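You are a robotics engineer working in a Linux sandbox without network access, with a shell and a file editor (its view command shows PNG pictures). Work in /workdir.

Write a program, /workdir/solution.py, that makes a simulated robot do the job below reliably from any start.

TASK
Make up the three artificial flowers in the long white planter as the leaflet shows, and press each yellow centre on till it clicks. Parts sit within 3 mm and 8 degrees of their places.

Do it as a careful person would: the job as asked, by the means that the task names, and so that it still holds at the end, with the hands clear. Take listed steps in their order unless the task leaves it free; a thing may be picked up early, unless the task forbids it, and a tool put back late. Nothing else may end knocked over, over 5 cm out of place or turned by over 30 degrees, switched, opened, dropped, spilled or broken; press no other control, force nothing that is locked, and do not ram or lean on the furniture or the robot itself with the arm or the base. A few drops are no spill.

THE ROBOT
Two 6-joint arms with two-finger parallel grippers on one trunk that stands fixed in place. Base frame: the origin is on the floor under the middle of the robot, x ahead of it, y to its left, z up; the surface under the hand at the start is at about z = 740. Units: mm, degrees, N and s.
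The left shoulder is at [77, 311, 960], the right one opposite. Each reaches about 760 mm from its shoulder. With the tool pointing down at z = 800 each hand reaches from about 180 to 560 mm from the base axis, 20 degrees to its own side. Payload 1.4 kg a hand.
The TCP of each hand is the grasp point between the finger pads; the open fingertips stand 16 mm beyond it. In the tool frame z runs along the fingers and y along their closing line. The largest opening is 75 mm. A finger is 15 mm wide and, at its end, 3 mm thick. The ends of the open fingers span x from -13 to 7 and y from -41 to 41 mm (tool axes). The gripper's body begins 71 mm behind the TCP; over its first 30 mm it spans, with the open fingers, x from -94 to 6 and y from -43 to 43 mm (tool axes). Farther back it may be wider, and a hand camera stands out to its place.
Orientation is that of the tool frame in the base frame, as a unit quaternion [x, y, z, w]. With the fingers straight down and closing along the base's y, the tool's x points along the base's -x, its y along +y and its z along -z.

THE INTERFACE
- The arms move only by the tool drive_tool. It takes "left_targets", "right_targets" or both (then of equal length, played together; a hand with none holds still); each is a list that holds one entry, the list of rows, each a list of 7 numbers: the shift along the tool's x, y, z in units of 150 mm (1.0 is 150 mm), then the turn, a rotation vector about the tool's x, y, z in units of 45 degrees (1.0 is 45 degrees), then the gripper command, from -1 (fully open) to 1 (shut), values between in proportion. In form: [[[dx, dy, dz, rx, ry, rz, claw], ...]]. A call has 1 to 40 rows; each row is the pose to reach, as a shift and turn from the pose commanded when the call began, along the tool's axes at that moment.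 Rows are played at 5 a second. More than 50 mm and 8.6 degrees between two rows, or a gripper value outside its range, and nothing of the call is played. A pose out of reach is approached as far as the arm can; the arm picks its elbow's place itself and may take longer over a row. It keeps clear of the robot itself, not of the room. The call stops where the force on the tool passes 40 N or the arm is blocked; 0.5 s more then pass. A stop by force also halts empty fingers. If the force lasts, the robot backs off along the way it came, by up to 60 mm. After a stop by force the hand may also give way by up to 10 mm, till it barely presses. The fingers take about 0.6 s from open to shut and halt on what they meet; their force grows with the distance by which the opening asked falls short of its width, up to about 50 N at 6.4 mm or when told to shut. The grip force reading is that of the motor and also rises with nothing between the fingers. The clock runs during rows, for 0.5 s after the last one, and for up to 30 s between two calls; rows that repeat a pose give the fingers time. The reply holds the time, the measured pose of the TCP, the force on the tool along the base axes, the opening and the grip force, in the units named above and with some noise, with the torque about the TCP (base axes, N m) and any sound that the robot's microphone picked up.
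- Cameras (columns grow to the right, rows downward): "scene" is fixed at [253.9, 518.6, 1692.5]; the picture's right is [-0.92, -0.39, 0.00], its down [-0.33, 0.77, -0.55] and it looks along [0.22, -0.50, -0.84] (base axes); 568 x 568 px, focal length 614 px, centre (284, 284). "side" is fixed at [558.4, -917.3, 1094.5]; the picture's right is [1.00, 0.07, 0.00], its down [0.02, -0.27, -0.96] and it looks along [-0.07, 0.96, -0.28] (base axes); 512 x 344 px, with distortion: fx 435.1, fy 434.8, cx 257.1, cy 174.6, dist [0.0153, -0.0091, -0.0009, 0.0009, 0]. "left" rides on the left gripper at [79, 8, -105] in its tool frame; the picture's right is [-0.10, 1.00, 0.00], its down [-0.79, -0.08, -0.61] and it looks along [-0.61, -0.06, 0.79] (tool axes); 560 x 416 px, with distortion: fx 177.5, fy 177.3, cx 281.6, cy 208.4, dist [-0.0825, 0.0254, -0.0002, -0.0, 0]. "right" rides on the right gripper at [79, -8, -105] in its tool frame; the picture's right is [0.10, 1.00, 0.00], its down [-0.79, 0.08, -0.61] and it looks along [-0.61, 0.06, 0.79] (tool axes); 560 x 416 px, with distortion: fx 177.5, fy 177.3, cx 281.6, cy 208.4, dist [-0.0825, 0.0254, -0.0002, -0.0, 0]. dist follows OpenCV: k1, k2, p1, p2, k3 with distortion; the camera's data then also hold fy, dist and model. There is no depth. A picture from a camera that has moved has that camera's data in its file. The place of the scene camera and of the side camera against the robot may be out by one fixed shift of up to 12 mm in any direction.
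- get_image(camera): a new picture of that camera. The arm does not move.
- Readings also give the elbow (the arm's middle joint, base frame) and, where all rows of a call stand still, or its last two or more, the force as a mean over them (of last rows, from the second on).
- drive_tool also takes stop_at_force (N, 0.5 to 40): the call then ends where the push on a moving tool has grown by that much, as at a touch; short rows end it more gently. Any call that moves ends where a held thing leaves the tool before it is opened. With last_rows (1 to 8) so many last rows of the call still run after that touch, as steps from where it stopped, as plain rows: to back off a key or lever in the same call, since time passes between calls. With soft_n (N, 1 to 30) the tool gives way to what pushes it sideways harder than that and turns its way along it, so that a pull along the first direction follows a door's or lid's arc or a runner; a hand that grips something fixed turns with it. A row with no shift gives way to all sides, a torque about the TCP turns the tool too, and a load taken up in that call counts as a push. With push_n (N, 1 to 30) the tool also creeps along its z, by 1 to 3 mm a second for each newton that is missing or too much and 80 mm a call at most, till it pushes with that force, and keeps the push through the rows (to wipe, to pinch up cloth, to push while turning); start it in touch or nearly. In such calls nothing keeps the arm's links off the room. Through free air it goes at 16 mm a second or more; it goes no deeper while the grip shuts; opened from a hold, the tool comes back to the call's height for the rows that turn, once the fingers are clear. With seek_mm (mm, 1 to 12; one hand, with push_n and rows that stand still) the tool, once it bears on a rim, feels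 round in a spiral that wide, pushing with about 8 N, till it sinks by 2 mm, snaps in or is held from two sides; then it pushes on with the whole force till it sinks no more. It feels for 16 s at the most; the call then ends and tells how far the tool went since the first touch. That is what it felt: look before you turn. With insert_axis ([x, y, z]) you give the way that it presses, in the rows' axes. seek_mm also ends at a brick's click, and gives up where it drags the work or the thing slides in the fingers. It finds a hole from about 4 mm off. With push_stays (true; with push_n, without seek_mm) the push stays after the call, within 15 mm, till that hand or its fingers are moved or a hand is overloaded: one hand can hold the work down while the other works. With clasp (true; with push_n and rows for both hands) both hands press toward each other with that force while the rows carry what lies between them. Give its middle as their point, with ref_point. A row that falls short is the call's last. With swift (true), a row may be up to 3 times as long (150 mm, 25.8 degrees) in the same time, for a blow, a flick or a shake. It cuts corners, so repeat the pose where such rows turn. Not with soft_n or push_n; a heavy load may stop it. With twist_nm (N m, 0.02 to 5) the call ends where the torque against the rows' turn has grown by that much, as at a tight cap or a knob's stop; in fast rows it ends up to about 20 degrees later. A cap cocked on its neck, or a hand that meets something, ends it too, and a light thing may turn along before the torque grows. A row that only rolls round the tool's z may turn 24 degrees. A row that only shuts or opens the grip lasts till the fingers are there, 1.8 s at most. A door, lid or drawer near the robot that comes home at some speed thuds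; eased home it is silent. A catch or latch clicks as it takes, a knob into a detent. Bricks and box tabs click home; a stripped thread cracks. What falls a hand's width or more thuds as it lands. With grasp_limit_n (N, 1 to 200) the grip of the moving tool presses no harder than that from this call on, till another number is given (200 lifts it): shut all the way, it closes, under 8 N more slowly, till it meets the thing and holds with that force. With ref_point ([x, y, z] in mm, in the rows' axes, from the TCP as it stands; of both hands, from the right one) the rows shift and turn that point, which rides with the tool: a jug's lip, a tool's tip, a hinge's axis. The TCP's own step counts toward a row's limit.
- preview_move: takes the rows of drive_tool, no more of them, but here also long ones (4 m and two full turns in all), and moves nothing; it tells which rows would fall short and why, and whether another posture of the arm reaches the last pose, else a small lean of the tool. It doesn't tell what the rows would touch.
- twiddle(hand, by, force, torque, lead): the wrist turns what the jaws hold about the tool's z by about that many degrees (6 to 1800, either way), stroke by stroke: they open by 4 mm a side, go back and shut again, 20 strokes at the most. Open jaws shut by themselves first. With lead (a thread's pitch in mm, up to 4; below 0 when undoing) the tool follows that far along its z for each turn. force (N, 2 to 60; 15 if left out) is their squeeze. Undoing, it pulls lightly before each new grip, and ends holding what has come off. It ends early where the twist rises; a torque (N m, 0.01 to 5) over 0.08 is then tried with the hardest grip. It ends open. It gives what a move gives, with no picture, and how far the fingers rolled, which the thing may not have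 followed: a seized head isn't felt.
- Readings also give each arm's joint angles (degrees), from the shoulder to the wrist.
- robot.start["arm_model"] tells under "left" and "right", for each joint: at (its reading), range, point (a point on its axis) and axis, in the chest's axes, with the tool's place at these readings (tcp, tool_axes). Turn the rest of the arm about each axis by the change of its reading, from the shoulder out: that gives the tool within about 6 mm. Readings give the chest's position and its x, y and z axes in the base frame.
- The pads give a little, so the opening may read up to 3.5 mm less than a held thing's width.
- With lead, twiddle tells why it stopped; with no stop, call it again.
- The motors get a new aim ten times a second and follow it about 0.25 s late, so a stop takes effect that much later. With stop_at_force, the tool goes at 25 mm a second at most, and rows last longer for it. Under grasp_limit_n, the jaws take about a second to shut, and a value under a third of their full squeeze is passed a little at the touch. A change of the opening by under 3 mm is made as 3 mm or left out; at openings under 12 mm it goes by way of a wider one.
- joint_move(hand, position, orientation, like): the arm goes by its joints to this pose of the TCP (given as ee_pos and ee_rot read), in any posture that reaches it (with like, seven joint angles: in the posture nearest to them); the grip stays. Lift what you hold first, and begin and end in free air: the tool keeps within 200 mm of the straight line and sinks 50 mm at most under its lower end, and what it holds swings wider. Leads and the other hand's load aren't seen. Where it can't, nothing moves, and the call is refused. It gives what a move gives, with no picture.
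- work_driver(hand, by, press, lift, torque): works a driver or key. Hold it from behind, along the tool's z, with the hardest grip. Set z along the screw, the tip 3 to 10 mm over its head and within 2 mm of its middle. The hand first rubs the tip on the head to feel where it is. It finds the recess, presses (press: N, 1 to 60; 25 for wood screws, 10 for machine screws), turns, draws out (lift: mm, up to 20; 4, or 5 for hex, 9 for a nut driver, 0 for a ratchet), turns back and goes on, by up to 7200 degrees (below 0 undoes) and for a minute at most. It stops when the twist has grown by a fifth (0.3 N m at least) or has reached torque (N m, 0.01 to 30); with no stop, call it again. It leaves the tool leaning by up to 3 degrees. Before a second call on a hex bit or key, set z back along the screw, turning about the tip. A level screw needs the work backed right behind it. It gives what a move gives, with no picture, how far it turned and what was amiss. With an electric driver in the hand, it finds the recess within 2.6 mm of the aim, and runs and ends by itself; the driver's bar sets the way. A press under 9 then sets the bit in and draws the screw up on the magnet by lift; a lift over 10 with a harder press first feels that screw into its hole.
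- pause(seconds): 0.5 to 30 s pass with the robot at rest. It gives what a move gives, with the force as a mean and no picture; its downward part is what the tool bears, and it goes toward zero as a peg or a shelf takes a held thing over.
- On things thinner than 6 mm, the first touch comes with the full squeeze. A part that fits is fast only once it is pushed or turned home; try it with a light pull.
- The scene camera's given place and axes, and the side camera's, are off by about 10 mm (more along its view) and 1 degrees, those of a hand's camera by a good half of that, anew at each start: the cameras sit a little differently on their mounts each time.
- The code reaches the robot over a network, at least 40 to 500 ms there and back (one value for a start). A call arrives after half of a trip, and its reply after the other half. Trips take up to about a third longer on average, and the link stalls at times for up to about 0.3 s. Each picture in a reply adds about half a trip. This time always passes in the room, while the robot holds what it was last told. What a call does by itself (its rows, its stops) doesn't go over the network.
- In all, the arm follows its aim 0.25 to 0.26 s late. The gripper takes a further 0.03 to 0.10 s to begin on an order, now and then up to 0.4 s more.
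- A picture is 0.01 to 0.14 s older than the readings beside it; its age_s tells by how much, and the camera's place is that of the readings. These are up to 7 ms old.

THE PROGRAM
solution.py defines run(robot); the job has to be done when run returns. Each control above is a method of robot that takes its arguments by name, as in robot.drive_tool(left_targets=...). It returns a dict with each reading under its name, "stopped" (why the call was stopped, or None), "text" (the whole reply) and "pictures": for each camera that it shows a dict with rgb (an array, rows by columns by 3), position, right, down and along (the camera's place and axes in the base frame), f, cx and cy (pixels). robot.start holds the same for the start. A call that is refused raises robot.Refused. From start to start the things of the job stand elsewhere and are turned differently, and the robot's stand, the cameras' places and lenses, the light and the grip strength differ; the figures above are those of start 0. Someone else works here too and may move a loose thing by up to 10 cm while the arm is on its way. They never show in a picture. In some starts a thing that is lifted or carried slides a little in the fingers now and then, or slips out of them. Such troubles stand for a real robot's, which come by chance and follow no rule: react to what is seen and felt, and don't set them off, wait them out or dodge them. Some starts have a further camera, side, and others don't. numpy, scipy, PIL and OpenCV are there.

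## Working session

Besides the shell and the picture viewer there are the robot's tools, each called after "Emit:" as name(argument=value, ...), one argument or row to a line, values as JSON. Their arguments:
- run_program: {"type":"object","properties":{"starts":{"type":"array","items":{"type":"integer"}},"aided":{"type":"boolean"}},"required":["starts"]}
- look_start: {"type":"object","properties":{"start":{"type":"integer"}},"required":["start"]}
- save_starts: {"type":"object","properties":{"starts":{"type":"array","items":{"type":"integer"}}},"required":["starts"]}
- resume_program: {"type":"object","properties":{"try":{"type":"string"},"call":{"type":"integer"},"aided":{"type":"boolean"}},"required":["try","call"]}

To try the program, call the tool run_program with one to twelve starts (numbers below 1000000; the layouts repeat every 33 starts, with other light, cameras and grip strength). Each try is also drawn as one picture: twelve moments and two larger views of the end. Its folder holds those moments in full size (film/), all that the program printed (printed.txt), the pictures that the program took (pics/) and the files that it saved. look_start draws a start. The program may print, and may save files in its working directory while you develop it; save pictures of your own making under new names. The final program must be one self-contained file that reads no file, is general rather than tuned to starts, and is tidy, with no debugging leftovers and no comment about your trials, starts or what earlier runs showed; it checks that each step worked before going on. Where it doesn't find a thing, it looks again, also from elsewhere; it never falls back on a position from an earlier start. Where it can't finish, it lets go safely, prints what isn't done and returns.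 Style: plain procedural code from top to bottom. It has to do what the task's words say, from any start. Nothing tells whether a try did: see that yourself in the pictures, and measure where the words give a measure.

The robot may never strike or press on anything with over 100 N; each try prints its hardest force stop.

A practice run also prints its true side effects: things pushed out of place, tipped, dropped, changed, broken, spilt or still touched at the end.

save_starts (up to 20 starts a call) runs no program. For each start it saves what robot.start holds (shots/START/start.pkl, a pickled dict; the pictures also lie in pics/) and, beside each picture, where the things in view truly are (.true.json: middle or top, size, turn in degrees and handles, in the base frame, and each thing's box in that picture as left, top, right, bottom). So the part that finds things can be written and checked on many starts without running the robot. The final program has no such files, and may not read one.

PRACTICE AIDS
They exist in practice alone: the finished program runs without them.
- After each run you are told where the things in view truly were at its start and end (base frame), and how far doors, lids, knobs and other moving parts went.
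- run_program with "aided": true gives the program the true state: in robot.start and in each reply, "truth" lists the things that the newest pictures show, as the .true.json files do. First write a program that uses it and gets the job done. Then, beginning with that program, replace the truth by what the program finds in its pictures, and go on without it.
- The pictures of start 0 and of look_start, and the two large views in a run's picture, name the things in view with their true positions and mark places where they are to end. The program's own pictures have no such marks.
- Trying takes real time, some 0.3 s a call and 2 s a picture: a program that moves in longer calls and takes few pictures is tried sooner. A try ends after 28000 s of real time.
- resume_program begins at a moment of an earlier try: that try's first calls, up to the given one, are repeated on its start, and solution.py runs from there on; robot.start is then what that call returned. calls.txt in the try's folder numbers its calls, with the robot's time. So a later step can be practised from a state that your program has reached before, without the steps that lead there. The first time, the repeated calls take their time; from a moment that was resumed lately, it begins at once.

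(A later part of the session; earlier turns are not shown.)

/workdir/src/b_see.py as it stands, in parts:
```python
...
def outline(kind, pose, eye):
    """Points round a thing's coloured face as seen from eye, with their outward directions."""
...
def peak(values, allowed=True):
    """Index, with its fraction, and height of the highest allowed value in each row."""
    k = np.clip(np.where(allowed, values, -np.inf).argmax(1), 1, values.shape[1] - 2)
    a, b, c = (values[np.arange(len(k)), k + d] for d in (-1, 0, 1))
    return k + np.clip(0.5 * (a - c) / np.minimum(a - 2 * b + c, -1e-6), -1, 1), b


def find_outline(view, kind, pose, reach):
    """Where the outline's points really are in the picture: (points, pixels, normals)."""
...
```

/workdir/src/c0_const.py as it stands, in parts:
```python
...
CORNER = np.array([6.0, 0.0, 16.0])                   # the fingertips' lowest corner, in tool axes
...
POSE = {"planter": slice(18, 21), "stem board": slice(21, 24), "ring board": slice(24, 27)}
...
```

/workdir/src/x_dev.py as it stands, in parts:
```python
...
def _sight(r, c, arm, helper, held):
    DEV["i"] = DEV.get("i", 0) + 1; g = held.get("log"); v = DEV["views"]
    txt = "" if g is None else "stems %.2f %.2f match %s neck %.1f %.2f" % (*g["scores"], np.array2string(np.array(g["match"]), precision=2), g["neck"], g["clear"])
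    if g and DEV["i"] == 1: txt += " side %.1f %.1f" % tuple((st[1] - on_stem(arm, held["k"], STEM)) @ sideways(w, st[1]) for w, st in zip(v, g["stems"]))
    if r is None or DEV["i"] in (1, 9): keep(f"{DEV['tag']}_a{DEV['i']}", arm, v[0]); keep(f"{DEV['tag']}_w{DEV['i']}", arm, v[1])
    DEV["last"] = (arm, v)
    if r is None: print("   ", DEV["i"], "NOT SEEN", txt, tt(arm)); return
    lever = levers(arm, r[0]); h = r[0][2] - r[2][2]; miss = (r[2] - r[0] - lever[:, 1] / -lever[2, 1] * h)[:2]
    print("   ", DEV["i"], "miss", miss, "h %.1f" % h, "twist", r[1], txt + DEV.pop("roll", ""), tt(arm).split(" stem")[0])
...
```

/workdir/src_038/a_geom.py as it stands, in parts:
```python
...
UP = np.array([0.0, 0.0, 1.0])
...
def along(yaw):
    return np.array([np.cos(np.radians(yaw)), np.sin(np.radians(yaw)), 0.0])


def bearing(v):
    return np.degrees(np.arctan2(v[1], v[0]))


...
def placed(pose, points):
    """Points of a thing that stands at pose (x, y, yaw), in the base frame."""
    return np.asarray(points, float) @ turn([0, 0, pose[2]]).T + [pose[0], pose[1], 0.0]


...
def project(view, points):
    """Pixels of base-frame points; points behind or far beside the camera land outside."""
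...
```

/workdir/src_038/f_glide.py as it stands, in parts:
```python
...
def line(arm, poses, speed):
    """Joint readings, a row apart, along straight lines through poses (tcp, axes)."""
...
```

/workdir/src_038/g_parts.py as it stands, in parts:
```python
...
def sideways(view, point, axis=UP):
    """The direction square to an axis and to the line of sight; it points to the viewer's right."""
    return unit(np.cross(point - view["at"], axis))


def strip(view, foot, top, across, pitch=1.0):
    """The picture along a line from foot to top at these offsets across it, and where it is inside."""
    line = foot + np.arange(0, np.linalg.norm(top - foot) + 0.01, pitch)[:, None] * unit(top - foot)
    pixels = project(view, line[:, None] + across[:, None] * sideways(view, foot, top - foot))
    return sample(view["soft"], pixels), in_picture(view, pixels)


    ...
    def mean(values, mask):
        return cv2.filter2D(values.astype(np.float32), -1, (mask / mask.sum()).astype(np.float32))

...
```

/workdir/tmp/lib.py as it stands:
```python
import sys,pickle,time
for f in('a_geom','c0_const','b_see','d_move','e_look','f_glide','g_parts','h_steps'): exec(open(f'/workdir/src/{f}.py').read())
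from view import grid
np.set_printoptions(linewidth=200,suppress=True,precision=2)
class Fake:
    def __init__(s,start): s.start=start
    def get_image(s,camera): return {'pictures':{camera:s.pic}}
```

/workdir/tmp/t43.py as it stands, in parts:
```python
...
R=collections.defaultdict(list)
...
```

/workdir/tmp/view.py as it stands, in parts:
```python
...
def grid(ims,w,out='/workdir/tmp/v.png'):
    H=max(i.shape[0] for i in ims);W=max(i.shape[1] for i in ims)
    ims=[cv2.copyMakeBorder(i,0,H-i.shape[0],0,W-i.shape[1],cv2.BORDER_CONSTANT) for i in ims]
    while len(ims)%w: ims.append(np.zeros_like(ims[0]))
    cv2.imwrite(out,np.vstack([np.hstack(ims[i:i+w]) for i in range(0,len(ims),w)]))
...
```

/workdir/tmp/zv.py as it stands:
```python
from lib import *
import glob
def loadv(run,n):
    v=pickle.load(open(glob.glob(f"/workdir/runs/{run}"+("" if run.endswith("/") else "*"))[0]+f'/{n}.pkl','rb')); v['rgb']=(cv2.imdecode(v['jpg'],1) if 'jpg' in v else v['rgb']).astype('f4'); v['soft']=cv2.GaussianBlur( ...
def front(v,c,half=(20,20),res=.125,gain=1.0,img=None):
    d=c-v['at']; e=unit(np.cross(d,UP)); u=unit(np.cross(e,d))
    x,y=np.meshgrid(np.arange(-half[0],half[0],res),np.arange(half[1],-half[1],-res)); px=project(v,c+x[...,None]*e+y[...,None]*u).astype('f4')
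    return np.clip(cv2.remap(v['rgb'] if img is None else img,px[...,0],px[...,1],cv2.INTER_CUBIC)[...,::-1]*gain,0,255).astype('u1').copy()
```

View /workdir/tmp/v.png

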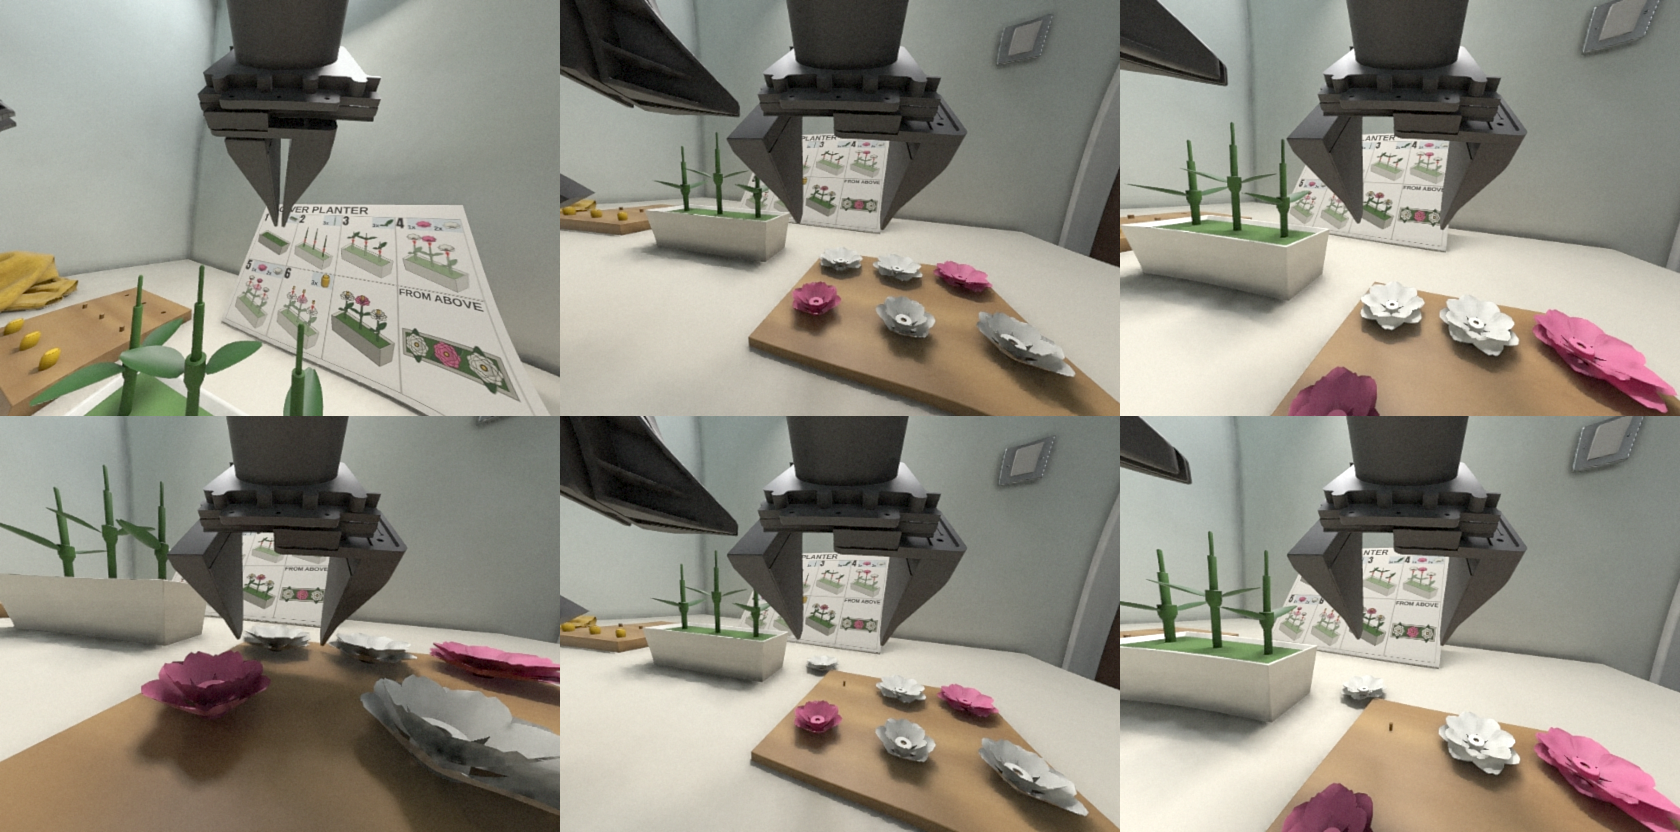

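```bash
cd /workdir/tmp; cat > t95.py <<'E'
from zv import *
import json
def picview(run,n,like):
    p=f'/workdir/runs/{run}/pics/{n}'; v=dict(like); v['rgb']=cv2.imread(p+'.png')[...,::-1].astype('f4'); return v
ims=[]
def add(v,t):
    c=v['tcp']+v['tool']@CORNER
    im=front(v,c,(45,24),.17); im=(255*(im/255.)**.7).astype('u1')
    cv2.putText(im,t,(5,15),0,.5,(0,255,255),1); ims.append(im)
add(picview('039_start160','340_right',loadv('039_start160/','L0_v')),'160 bad')
for r in ('038_start160','039_start136','039_start155','039_start153','039_start146','039_start157','039_start158','039_start162','039_start163','039_start164','038_start161'):
    add(loadv(r+'/','L0_v'),r)
grid(ims,3)
E
python t95.py; for r in ../runs/039_start1*; do awk "/^===== L0/,/lift 25/" $r/out.txt | grep -E "ring board|LEVEL|lift 25" | cut -c1-90 | sed 's/locate right ring board//' | tr '\n' ' ' | sed 's/  */ /g'| cut -c1-330; echo; done
```

```text
 True 0.55 [ 569.1 -308.2 1.8] [ 0. 0.2 0.3 0.3 -0.4 0.4] True 0.47 [ 572.5 -309.2 1.5] [ 0. 0.2 0.2 0. -0.3 0.4] LEVEL [ 1.6 -1.1 2.9] [0. 0. 0.] match 0.0 LEVEL [ 0. 0.8 -0.7] [0. 0. 0.] match 0.0 lift 25.0 [ 0.7 -0.1 22.4] w 56.2 (586 -240 778 y90 t0) stem(527 -101 829 y58 t0) 

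 True 0.63 [ 508.4 -332.7 22.5] [-0. 0.2 0.1 0.3 -0.5 0.2] True 0.68 [ 509.3 -333.8 22.3] [ 0.1 0.2 0.1 0.1 -0.3 0.2] LEVEL [-0.7 1.9 1.5] [0. 0. 0.] match 0.0 LEVEL [ 1.1 -1.1 0.8] [0. 0. 0.] match 0.0 lift 25.0 [-0.3 -0.7 23.5] w 56.3 (530 -260 780 y111 t0) stem(543 -124 829 y44 t0) 

 True 0.47 [ 558.2 -305.1 1. ] [-0. 0.2 0.2 0.4 -0.2 0.2] True 0.48 [ 561.4 -304.8 0.8] [-0. 0.2 0.2 0. -0.2 0.2] LEVEL [ 2. -1.2 2.1] [0. 0. 0.] match 0.0 LEVEL [-1.2 -0.3 -0.5] [0. 0. 0.] match 0.0 lift 25.0 [ 0.7 -0. 24.1] w 56.3 (586 -241 780 y90 t0) stem(526 -135 829 y61 t0) 

 True 0.56 [ 545.8 -320.7 -0.1] [ 0.1 0.2 0.2 0.3 -0.3 0.3] True 0.53 [ 548.8 -321.1 -0.2] [-0. 0.2 0.1 0. -0.3 0.3] LEVEL [-0.4 -0.7 0.8] [0. 0. 0.] match 0.0 lift 25.0 [-0.4 -0.7 22.2] w 56.1 (584 -251 778 y89 t0) stem(521 -107 829 y59 t0) 

 True 0.57 [ 552.4 -305.3 1.4] [-0. 0.1 0.2 0.4 -0.3 0.3] True 0.51 [ 555.5 -305.8 1.2] [-0. 0.2 0.2 0. -0.2 0.3] LEVEL [1.2 0.1 0.2] [0. 0. 0.] match 0.0 lift 25.0 [ 0.7 0.4 23.9] w 56.0 (586 -241 780 y90 t0) stem(545 -111 829 y35 t0) 

 True 0.56 [ 531.9 -332.1 8.1] [ 0. 0.3 0.3 0.4 -0.2 0.3] True 0.45 [ 534.3 -330.5 8.1] [-0.1 0.2 0.2 0.1 -0.2 0.3] LEVEL [0.8 0. 1.4] [0. 0. 0.] match 0.0 LEVEL [-0.4 -0.6 -0.2] [0. 0. 0.] match 0.0 lift 25.0 [ 0.8 -0.3 22.7] w 56.3 (560 -254 779 y98 t0) stem(537 -118 829 y32 t0) 

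 True 0.43 [ 539.2 -330.6 5.7] [ 0. 0.1 0.3 0.5 -0.1 0.2] True 0.45 [ 542.3 -330.1 5.8] [-0.1 0.2 0.2 0.1 -0.2 0.3] LEVEL [-1.7 -0.7 -0.3] [0. 0. 0.] match 0.0 True 0.56 [ 544.4 -331.9 3.4] [ 0.2 0. 0.3 0.5 -0.3 0.1] True 0.59 [ 547.2 -332.2 3.1] [ 0. 0.2 0.2 0. -0.2 0.2] LEVEL [ 0.3 -0.5 -0.5] [0. 0. 0.] match 0.0 True 0.48 [ 5

 True 0.45 [ 516.2 -333.6 13.9] [-0. 0.4 0.3 0.2 -0.3 0.3] True 0.47 [ 517.7 -331.9 13.8] [-0.1 0.2 0.2 0.1 -0.4 0.4] LEVEL [-1.5 0.1 -0.3] [0. 0. 0.] match 0.0 lift 25.0 [ 1.7 -0. 24.6] w 56.2 (559 -256 781 y103 t0) stem(527 -109 829 y63 t0) 

 True 0.42 [ 475. -341.6 7.5] [ 0. 0.3 0.3 0.2 -0. 0.1] NOTE shift L0 right ring board 54.97261104666106 True 0.56 [ 526.2 -328.4 7.3] [-0. 0.1 0.2 0.3 -0.5 0.5] NOTE shift L0 right ring board 52.84104634335912 True 0.53 [ 524.1 -329.6 7.1] [ 0. 0.2 0.1 0.2 -0.3 0.3] True 0.44 [ 526.4 -330.3 6.9] [ 0. 0.1 0.1 0. -0.3 0.3] LEVEL 

 True 0.53 [ 535.2 -312.1 0.8] [ 0. 0.3 0.2 0.3 -0.2 0.2] True 0.51 [ 538.5 -311.5 0.8] [-0. 0.2 0.2 0. -0.2 0.3] LEVEL [ 0.3 -1.1 1.2] [0. 0. 0.] match 0.0 LEVEL [0.1 0.6 0.1] [0. 0. 0.] match 0.0 lift 25.0 [ 0.1 -1.1 21.6] w 56.1 (585 -240 777 y90 t1) stem(548 -124 829 y49 t0) 
```

View /workdir/tmp/v.png

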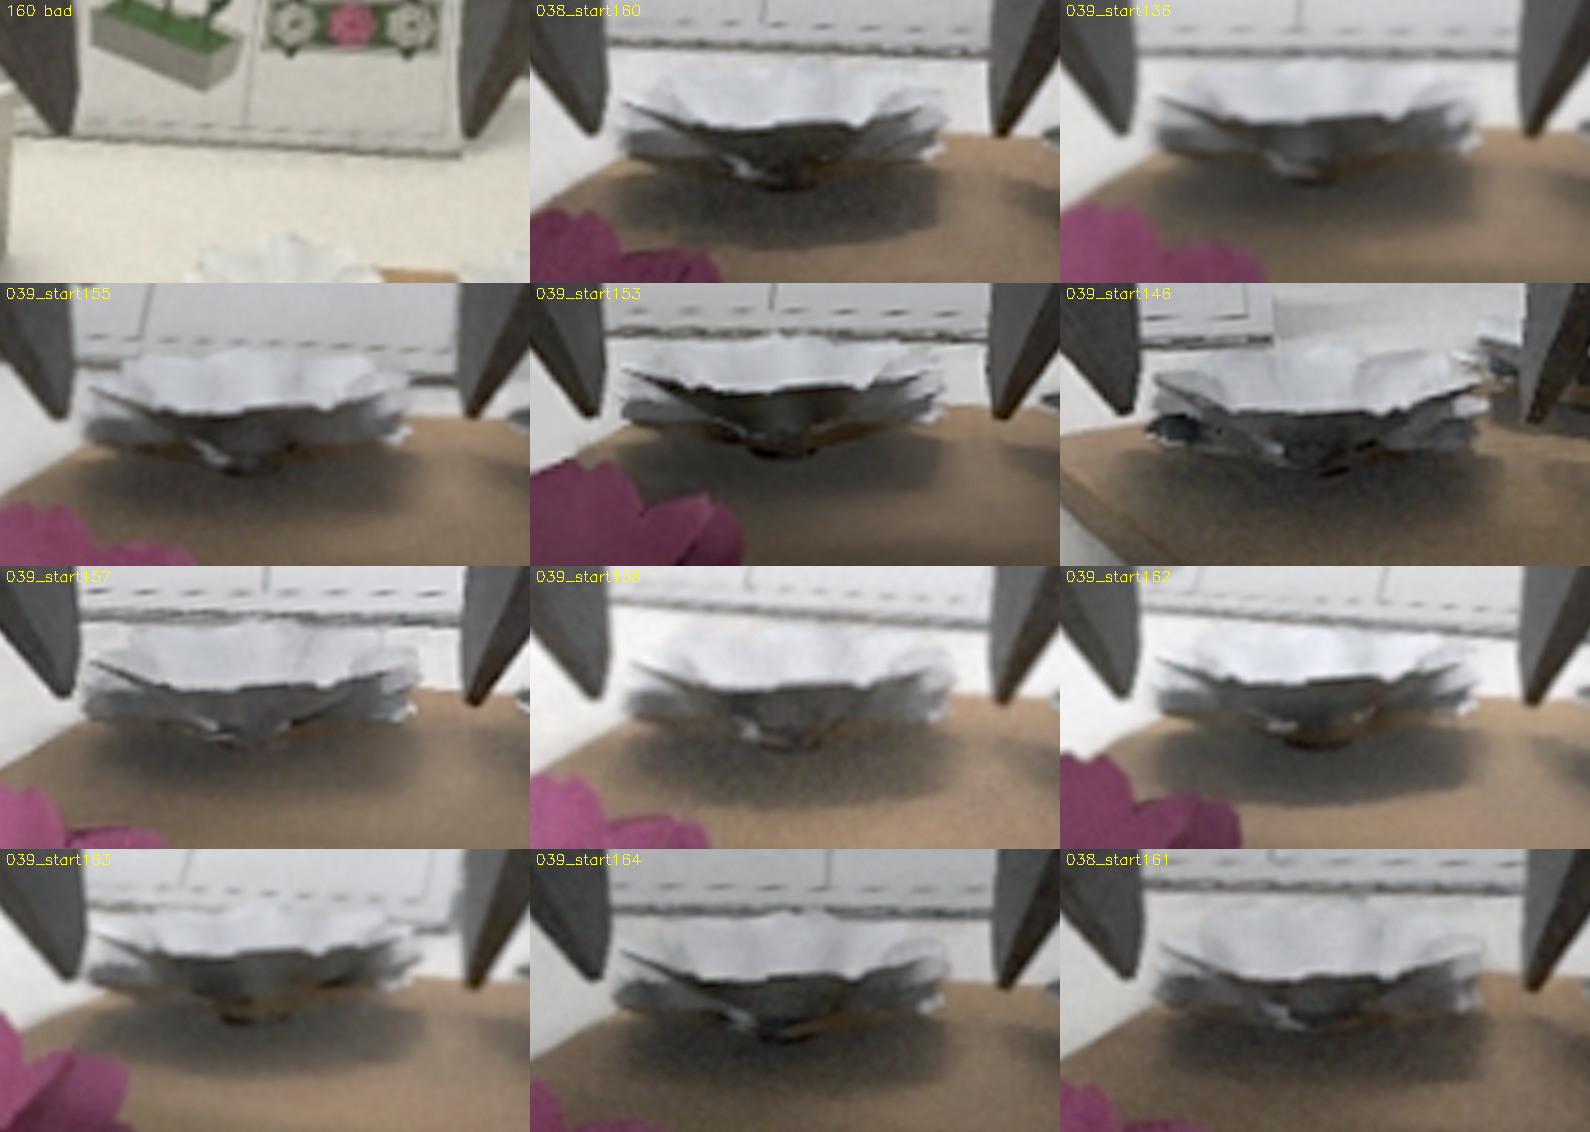

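```bash
cd /workdir/tmp; sed -i "s/340_right/346_right/; s/for r in (.*/for r in ('038_start160','039_start136'):/" t95.py; cat >> t95.py <<'E'
for n in('L0_loc28_r1','L0_loc29_r1'):
    v=loadv('039_start160/',n); p=v['state'][POSE['ring board']]
    print(v['state'][:18])
    vv=dict(v); 
    pts,found,normal,total=find_outline(vv,'ring board',p,2)
    im=(255*(v['rgb']/255.)**.75).astype('u1')[...,::-1].copy(); im=cv2.resize(im,None,fx=2,fy=2,interpolation=cv2.INTER_CUBIC)
    for q in project(v,placed(p,outline('ring board',p,v['at'])[0])): cv2.circle(im,tuple((q*2+.5).round().astype(int).tolist()),1,(255,0,0),-1)
    for q in found: cv2.circle(im,tuple((q*2+.5).round().astype(int).tolist()),1,(0,255,0),-1)
    for x in(40,-45):
        for y in(-70,0,70):
            q=project(v,placed(p,[[x,y,748+7]]))[0]; cv2.drawMarker(im,tuple((q*2+.5).round().astype(int).tolist()),(0,0,255),0,9)
    ims.append(im[::-1,::-1][400:,200:].copy())
print([i.shape for i in ims])
top=np.hstack(ims[:3]); bot=np.hstack(ims[3:]); W=max(top.shape[1],bot.shape[1])
pad=lambda a:np.pad(a,((0,0),(0,W-a.shape[1]),(0,0)))
cv2.imwrite('v.png',np.vstack([pad(top),pad(bot)]))
E
python t95.py
```

```text
[ 0.01  0.1  -0.65 -0.55  1.67  1.68  0.02  0.14  0.26  0.48 -0.13  0.2   2.82  1.54 -3.71 -0.12 -0.34  0.12]
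[ 0.01  0.29 -0.81 -0.54  1.73  1.9  -0.05  0.2   0.21  0.08 -0.2   0.25  2.87  1.55 -3.71 -0.12 -0.36  0.12]
[(283, 530, 3), (283, 530, 3), (283, 530, 3), (432, 920, 3), (432, 920, 3)]
```

View /workdir/tmp/v.png

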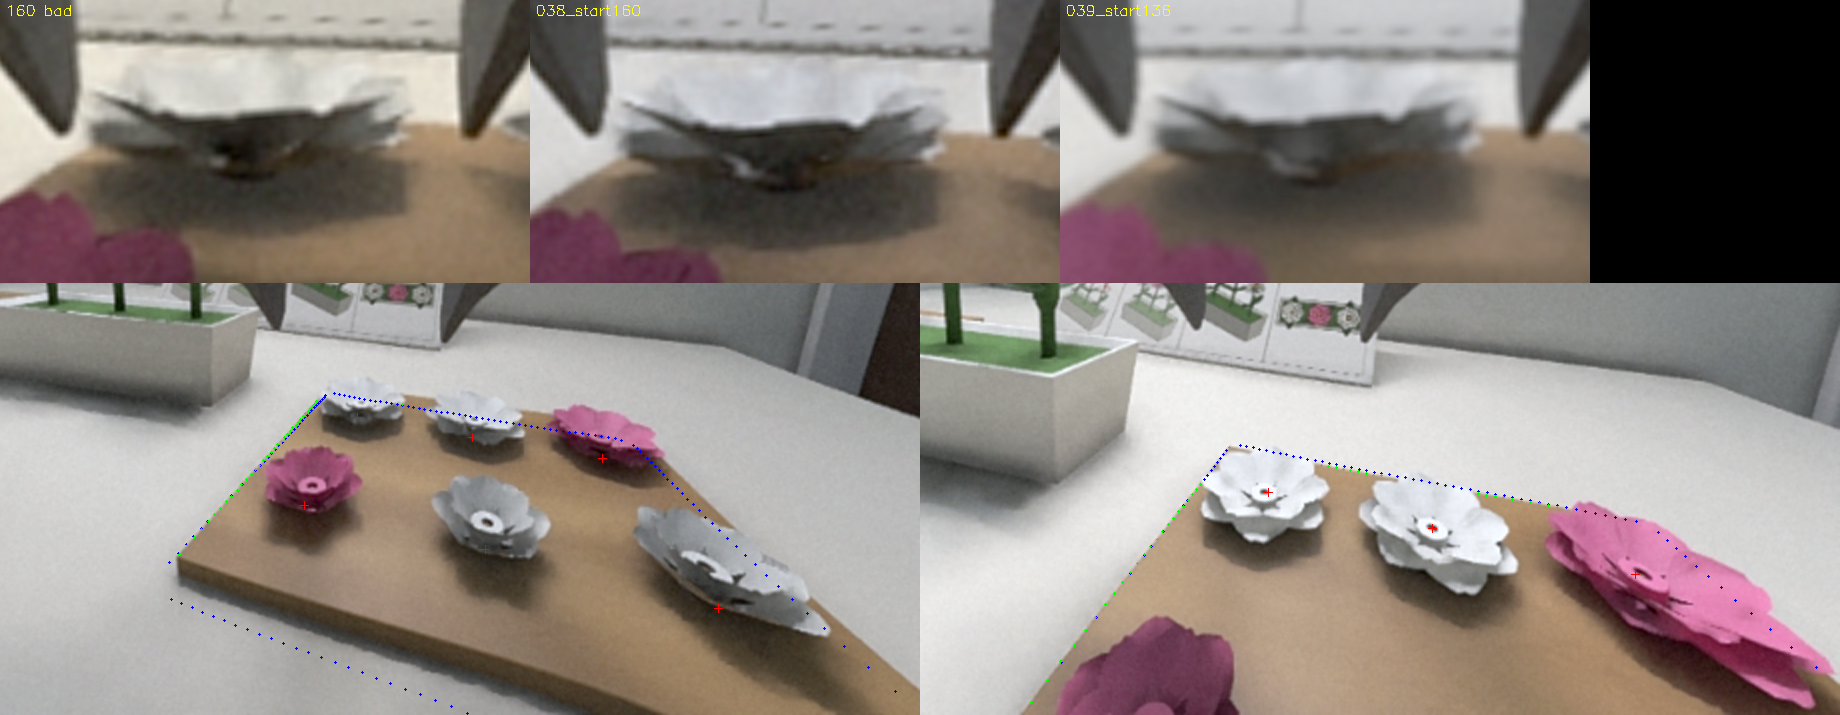

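```bash
cd /workdir/tmp; cat > t96.py <<'E'
from zv import *
ims=[]
for r in ('039_start160','039_start146','039_start157'):
  for tag,x,peg,z in (('L0',40,1,762),('L1',40,-1,762),('S1',-45,1,759)):
    F=sorted(glob.glob(f'/workdir/runs/{r}/{tag}_loc*_r1.pkl'))
    if len(F)<2: continue
    v=loadv(r+'/',F[1].split('/')[-1][:-4]); p=v['state'][POSE['ring board']]
    c=placed(p,[[x,70*peg,z]])[0]; h=bearing(v['tool'][:,2])
    a,b=np.meshgrid(np.arange(-36,36,.18),np.arange(36,-36,-.18))
    P=c+b[...,None]*along(h)+a[...,None]*along(h-90); px=project(v,P).astype('f4')
    im=cv2.remap((255*(v['rgb']/255.)**1.0),px[...,0],px[...,1],cv2.INTER_CUBIC)[...,::-1].clip(0,255).astype('u1').copy()
    cv2.line(im,(0,200),(400,200),(0,0,255),1); cv2.line(im,(200,0),(200,400),(0,0,255),1)
    cv2.putText(im,r[-3:]+tag+' h%.0f'%(h-p[2]),(5,15),0,.5,(0,255,255),1); ims.append(im)
grid(ims,4)
E
python t96.py
```

```text
(no output)
```

View /workdir/tmp/v.png

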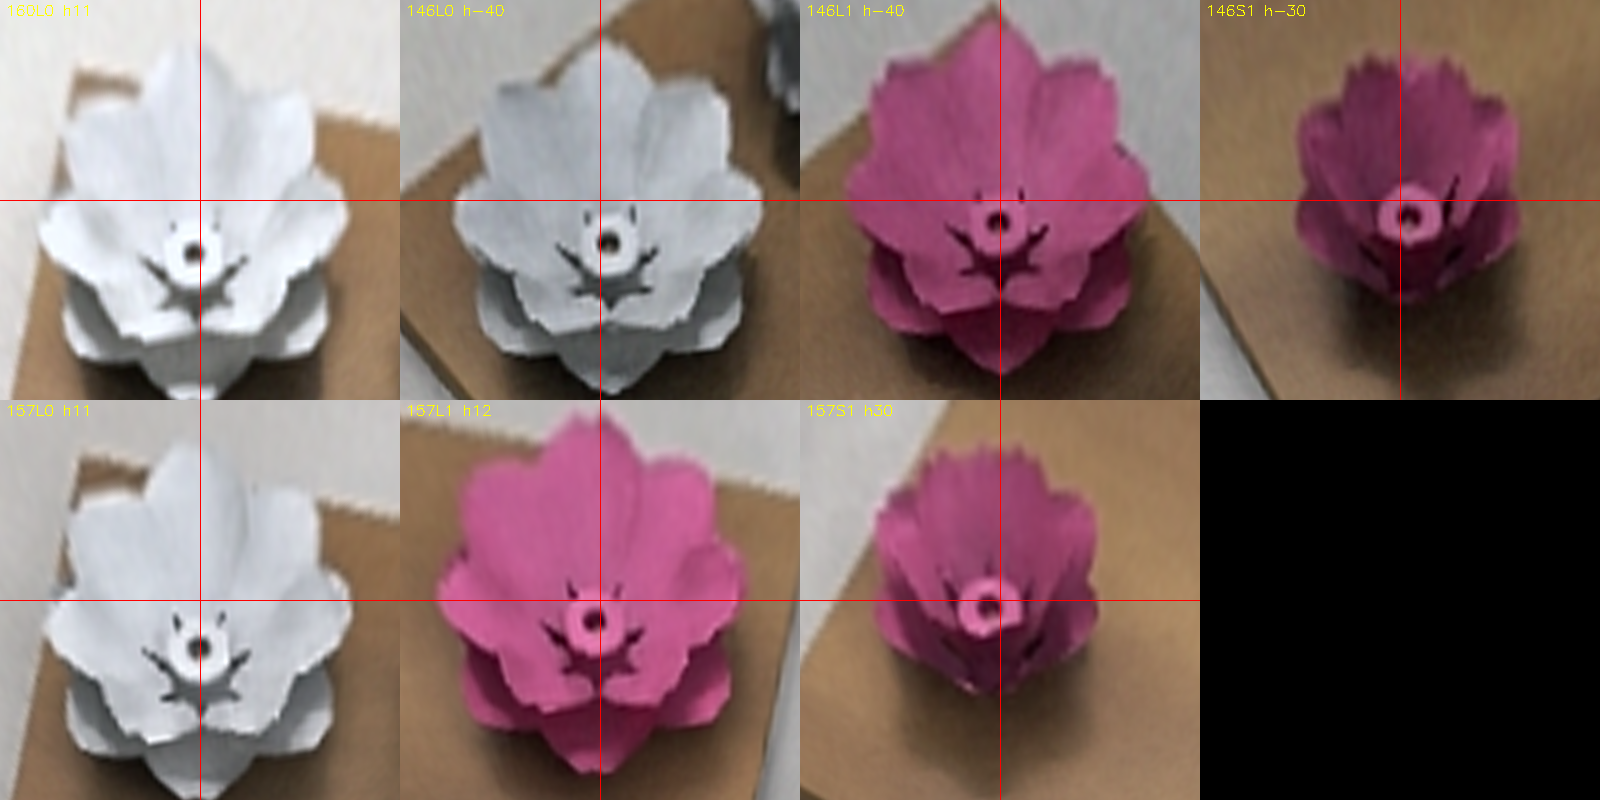

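```bash
cd /workdir/tmp; cat > t97.py <<'E'
from zv import *
def find_ring(view, point, opening):
    step = 0.3
    across = np.arange(-opening / 2, opening / 2 + 0.01, step)
    colour = strip(view, point + UP, point + 14 * UP, across, step)[0]
    slant = np.tanh(np.gradient(np.sqrt(colour + 4), step, axis=1) / 0.3)
    mirrored = -np.fft.irfft(np.fft.rfft(slant, 2 * len(across), axis=1) ** 2, axis=1).sum((0, 2)) / (slant ** 2).sum()
    offsets = across[0] + np.arange(len(mirrored)) * step / 2
    index, match = peak(mirrored[None], np.abs(offsets) < 7)
    return point + (across[0] + index[0] * step / 2) * sideways(view, point), match[0], mirrored[np.abs(offsets)<7]
ims=[];R={}
for f in sorted(glob.glob('/workdir/runs/03[89]_start*/[LS]?_v.pkl')):
    run,n=f.split('/')[-2:]; v=loadv(run+'/',n[:-4])
    c=v['tcp']+v['tool']@CORNER; base=c-(6.5 if n[0]=='L' or run[:3]=='039' else 8)*UP
    p,m,cur=find_ring(v,base,v['width'])
    off=(p-base)@sideways(v,base); R.setdefault(n[:2],[]).append((off,m))
    im=front(v,c,(40,16),.25); im=(255*(im/255.)**.7).astype('u1')
    x=int(160+off/.25); cv2.line(im,(x,0),(x,128),(0,0,255),1)
    cv2.putText(im,run[:3]+run[-3:]+n[:2]+' %.1f %.2f'%(off,m),(5,15),0,.5,(0,255,255),1); ims.append((m,im))
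for k,a in R.items(): a=np.array(a); print(k,len(a),'off %.1f +- %.1f'%(a[:,0].mean(),a[:,0].std()),a[:,0].min().round(1),a[:,0].max().round(1),'match',np.sort(a[:,1])[[0,1,len(a)//2]])
ims.sort(key=lambda t:t[0]); grid([i for _,i in ims[:25]+ims[30::9]],5)
E
python t97.py
```

```text
L0 19 off -1.5 +- 1.1 -3.3 0.2 match [0.27 0.29 0.35]
L1 18 off -0.4 +- 0.7 -2.4 0.4 match [0.4  0.44 0.56]
L2 18 off -0.7 +- 1.3 -3.5 1.5 match [0.3  0.34 0.44]
S0 18 off 0.1 +- 1.1 -2.1 1.9 match [0.51 0.53 0.63]
S1 18 off -0.8 +- 0.8 -2.2 1.2 match [0.62 0.63 0.68]
S2 18 off 0.4 +- 1.2 -2.1 2.2 match [0.56 0.56 0.69]
```

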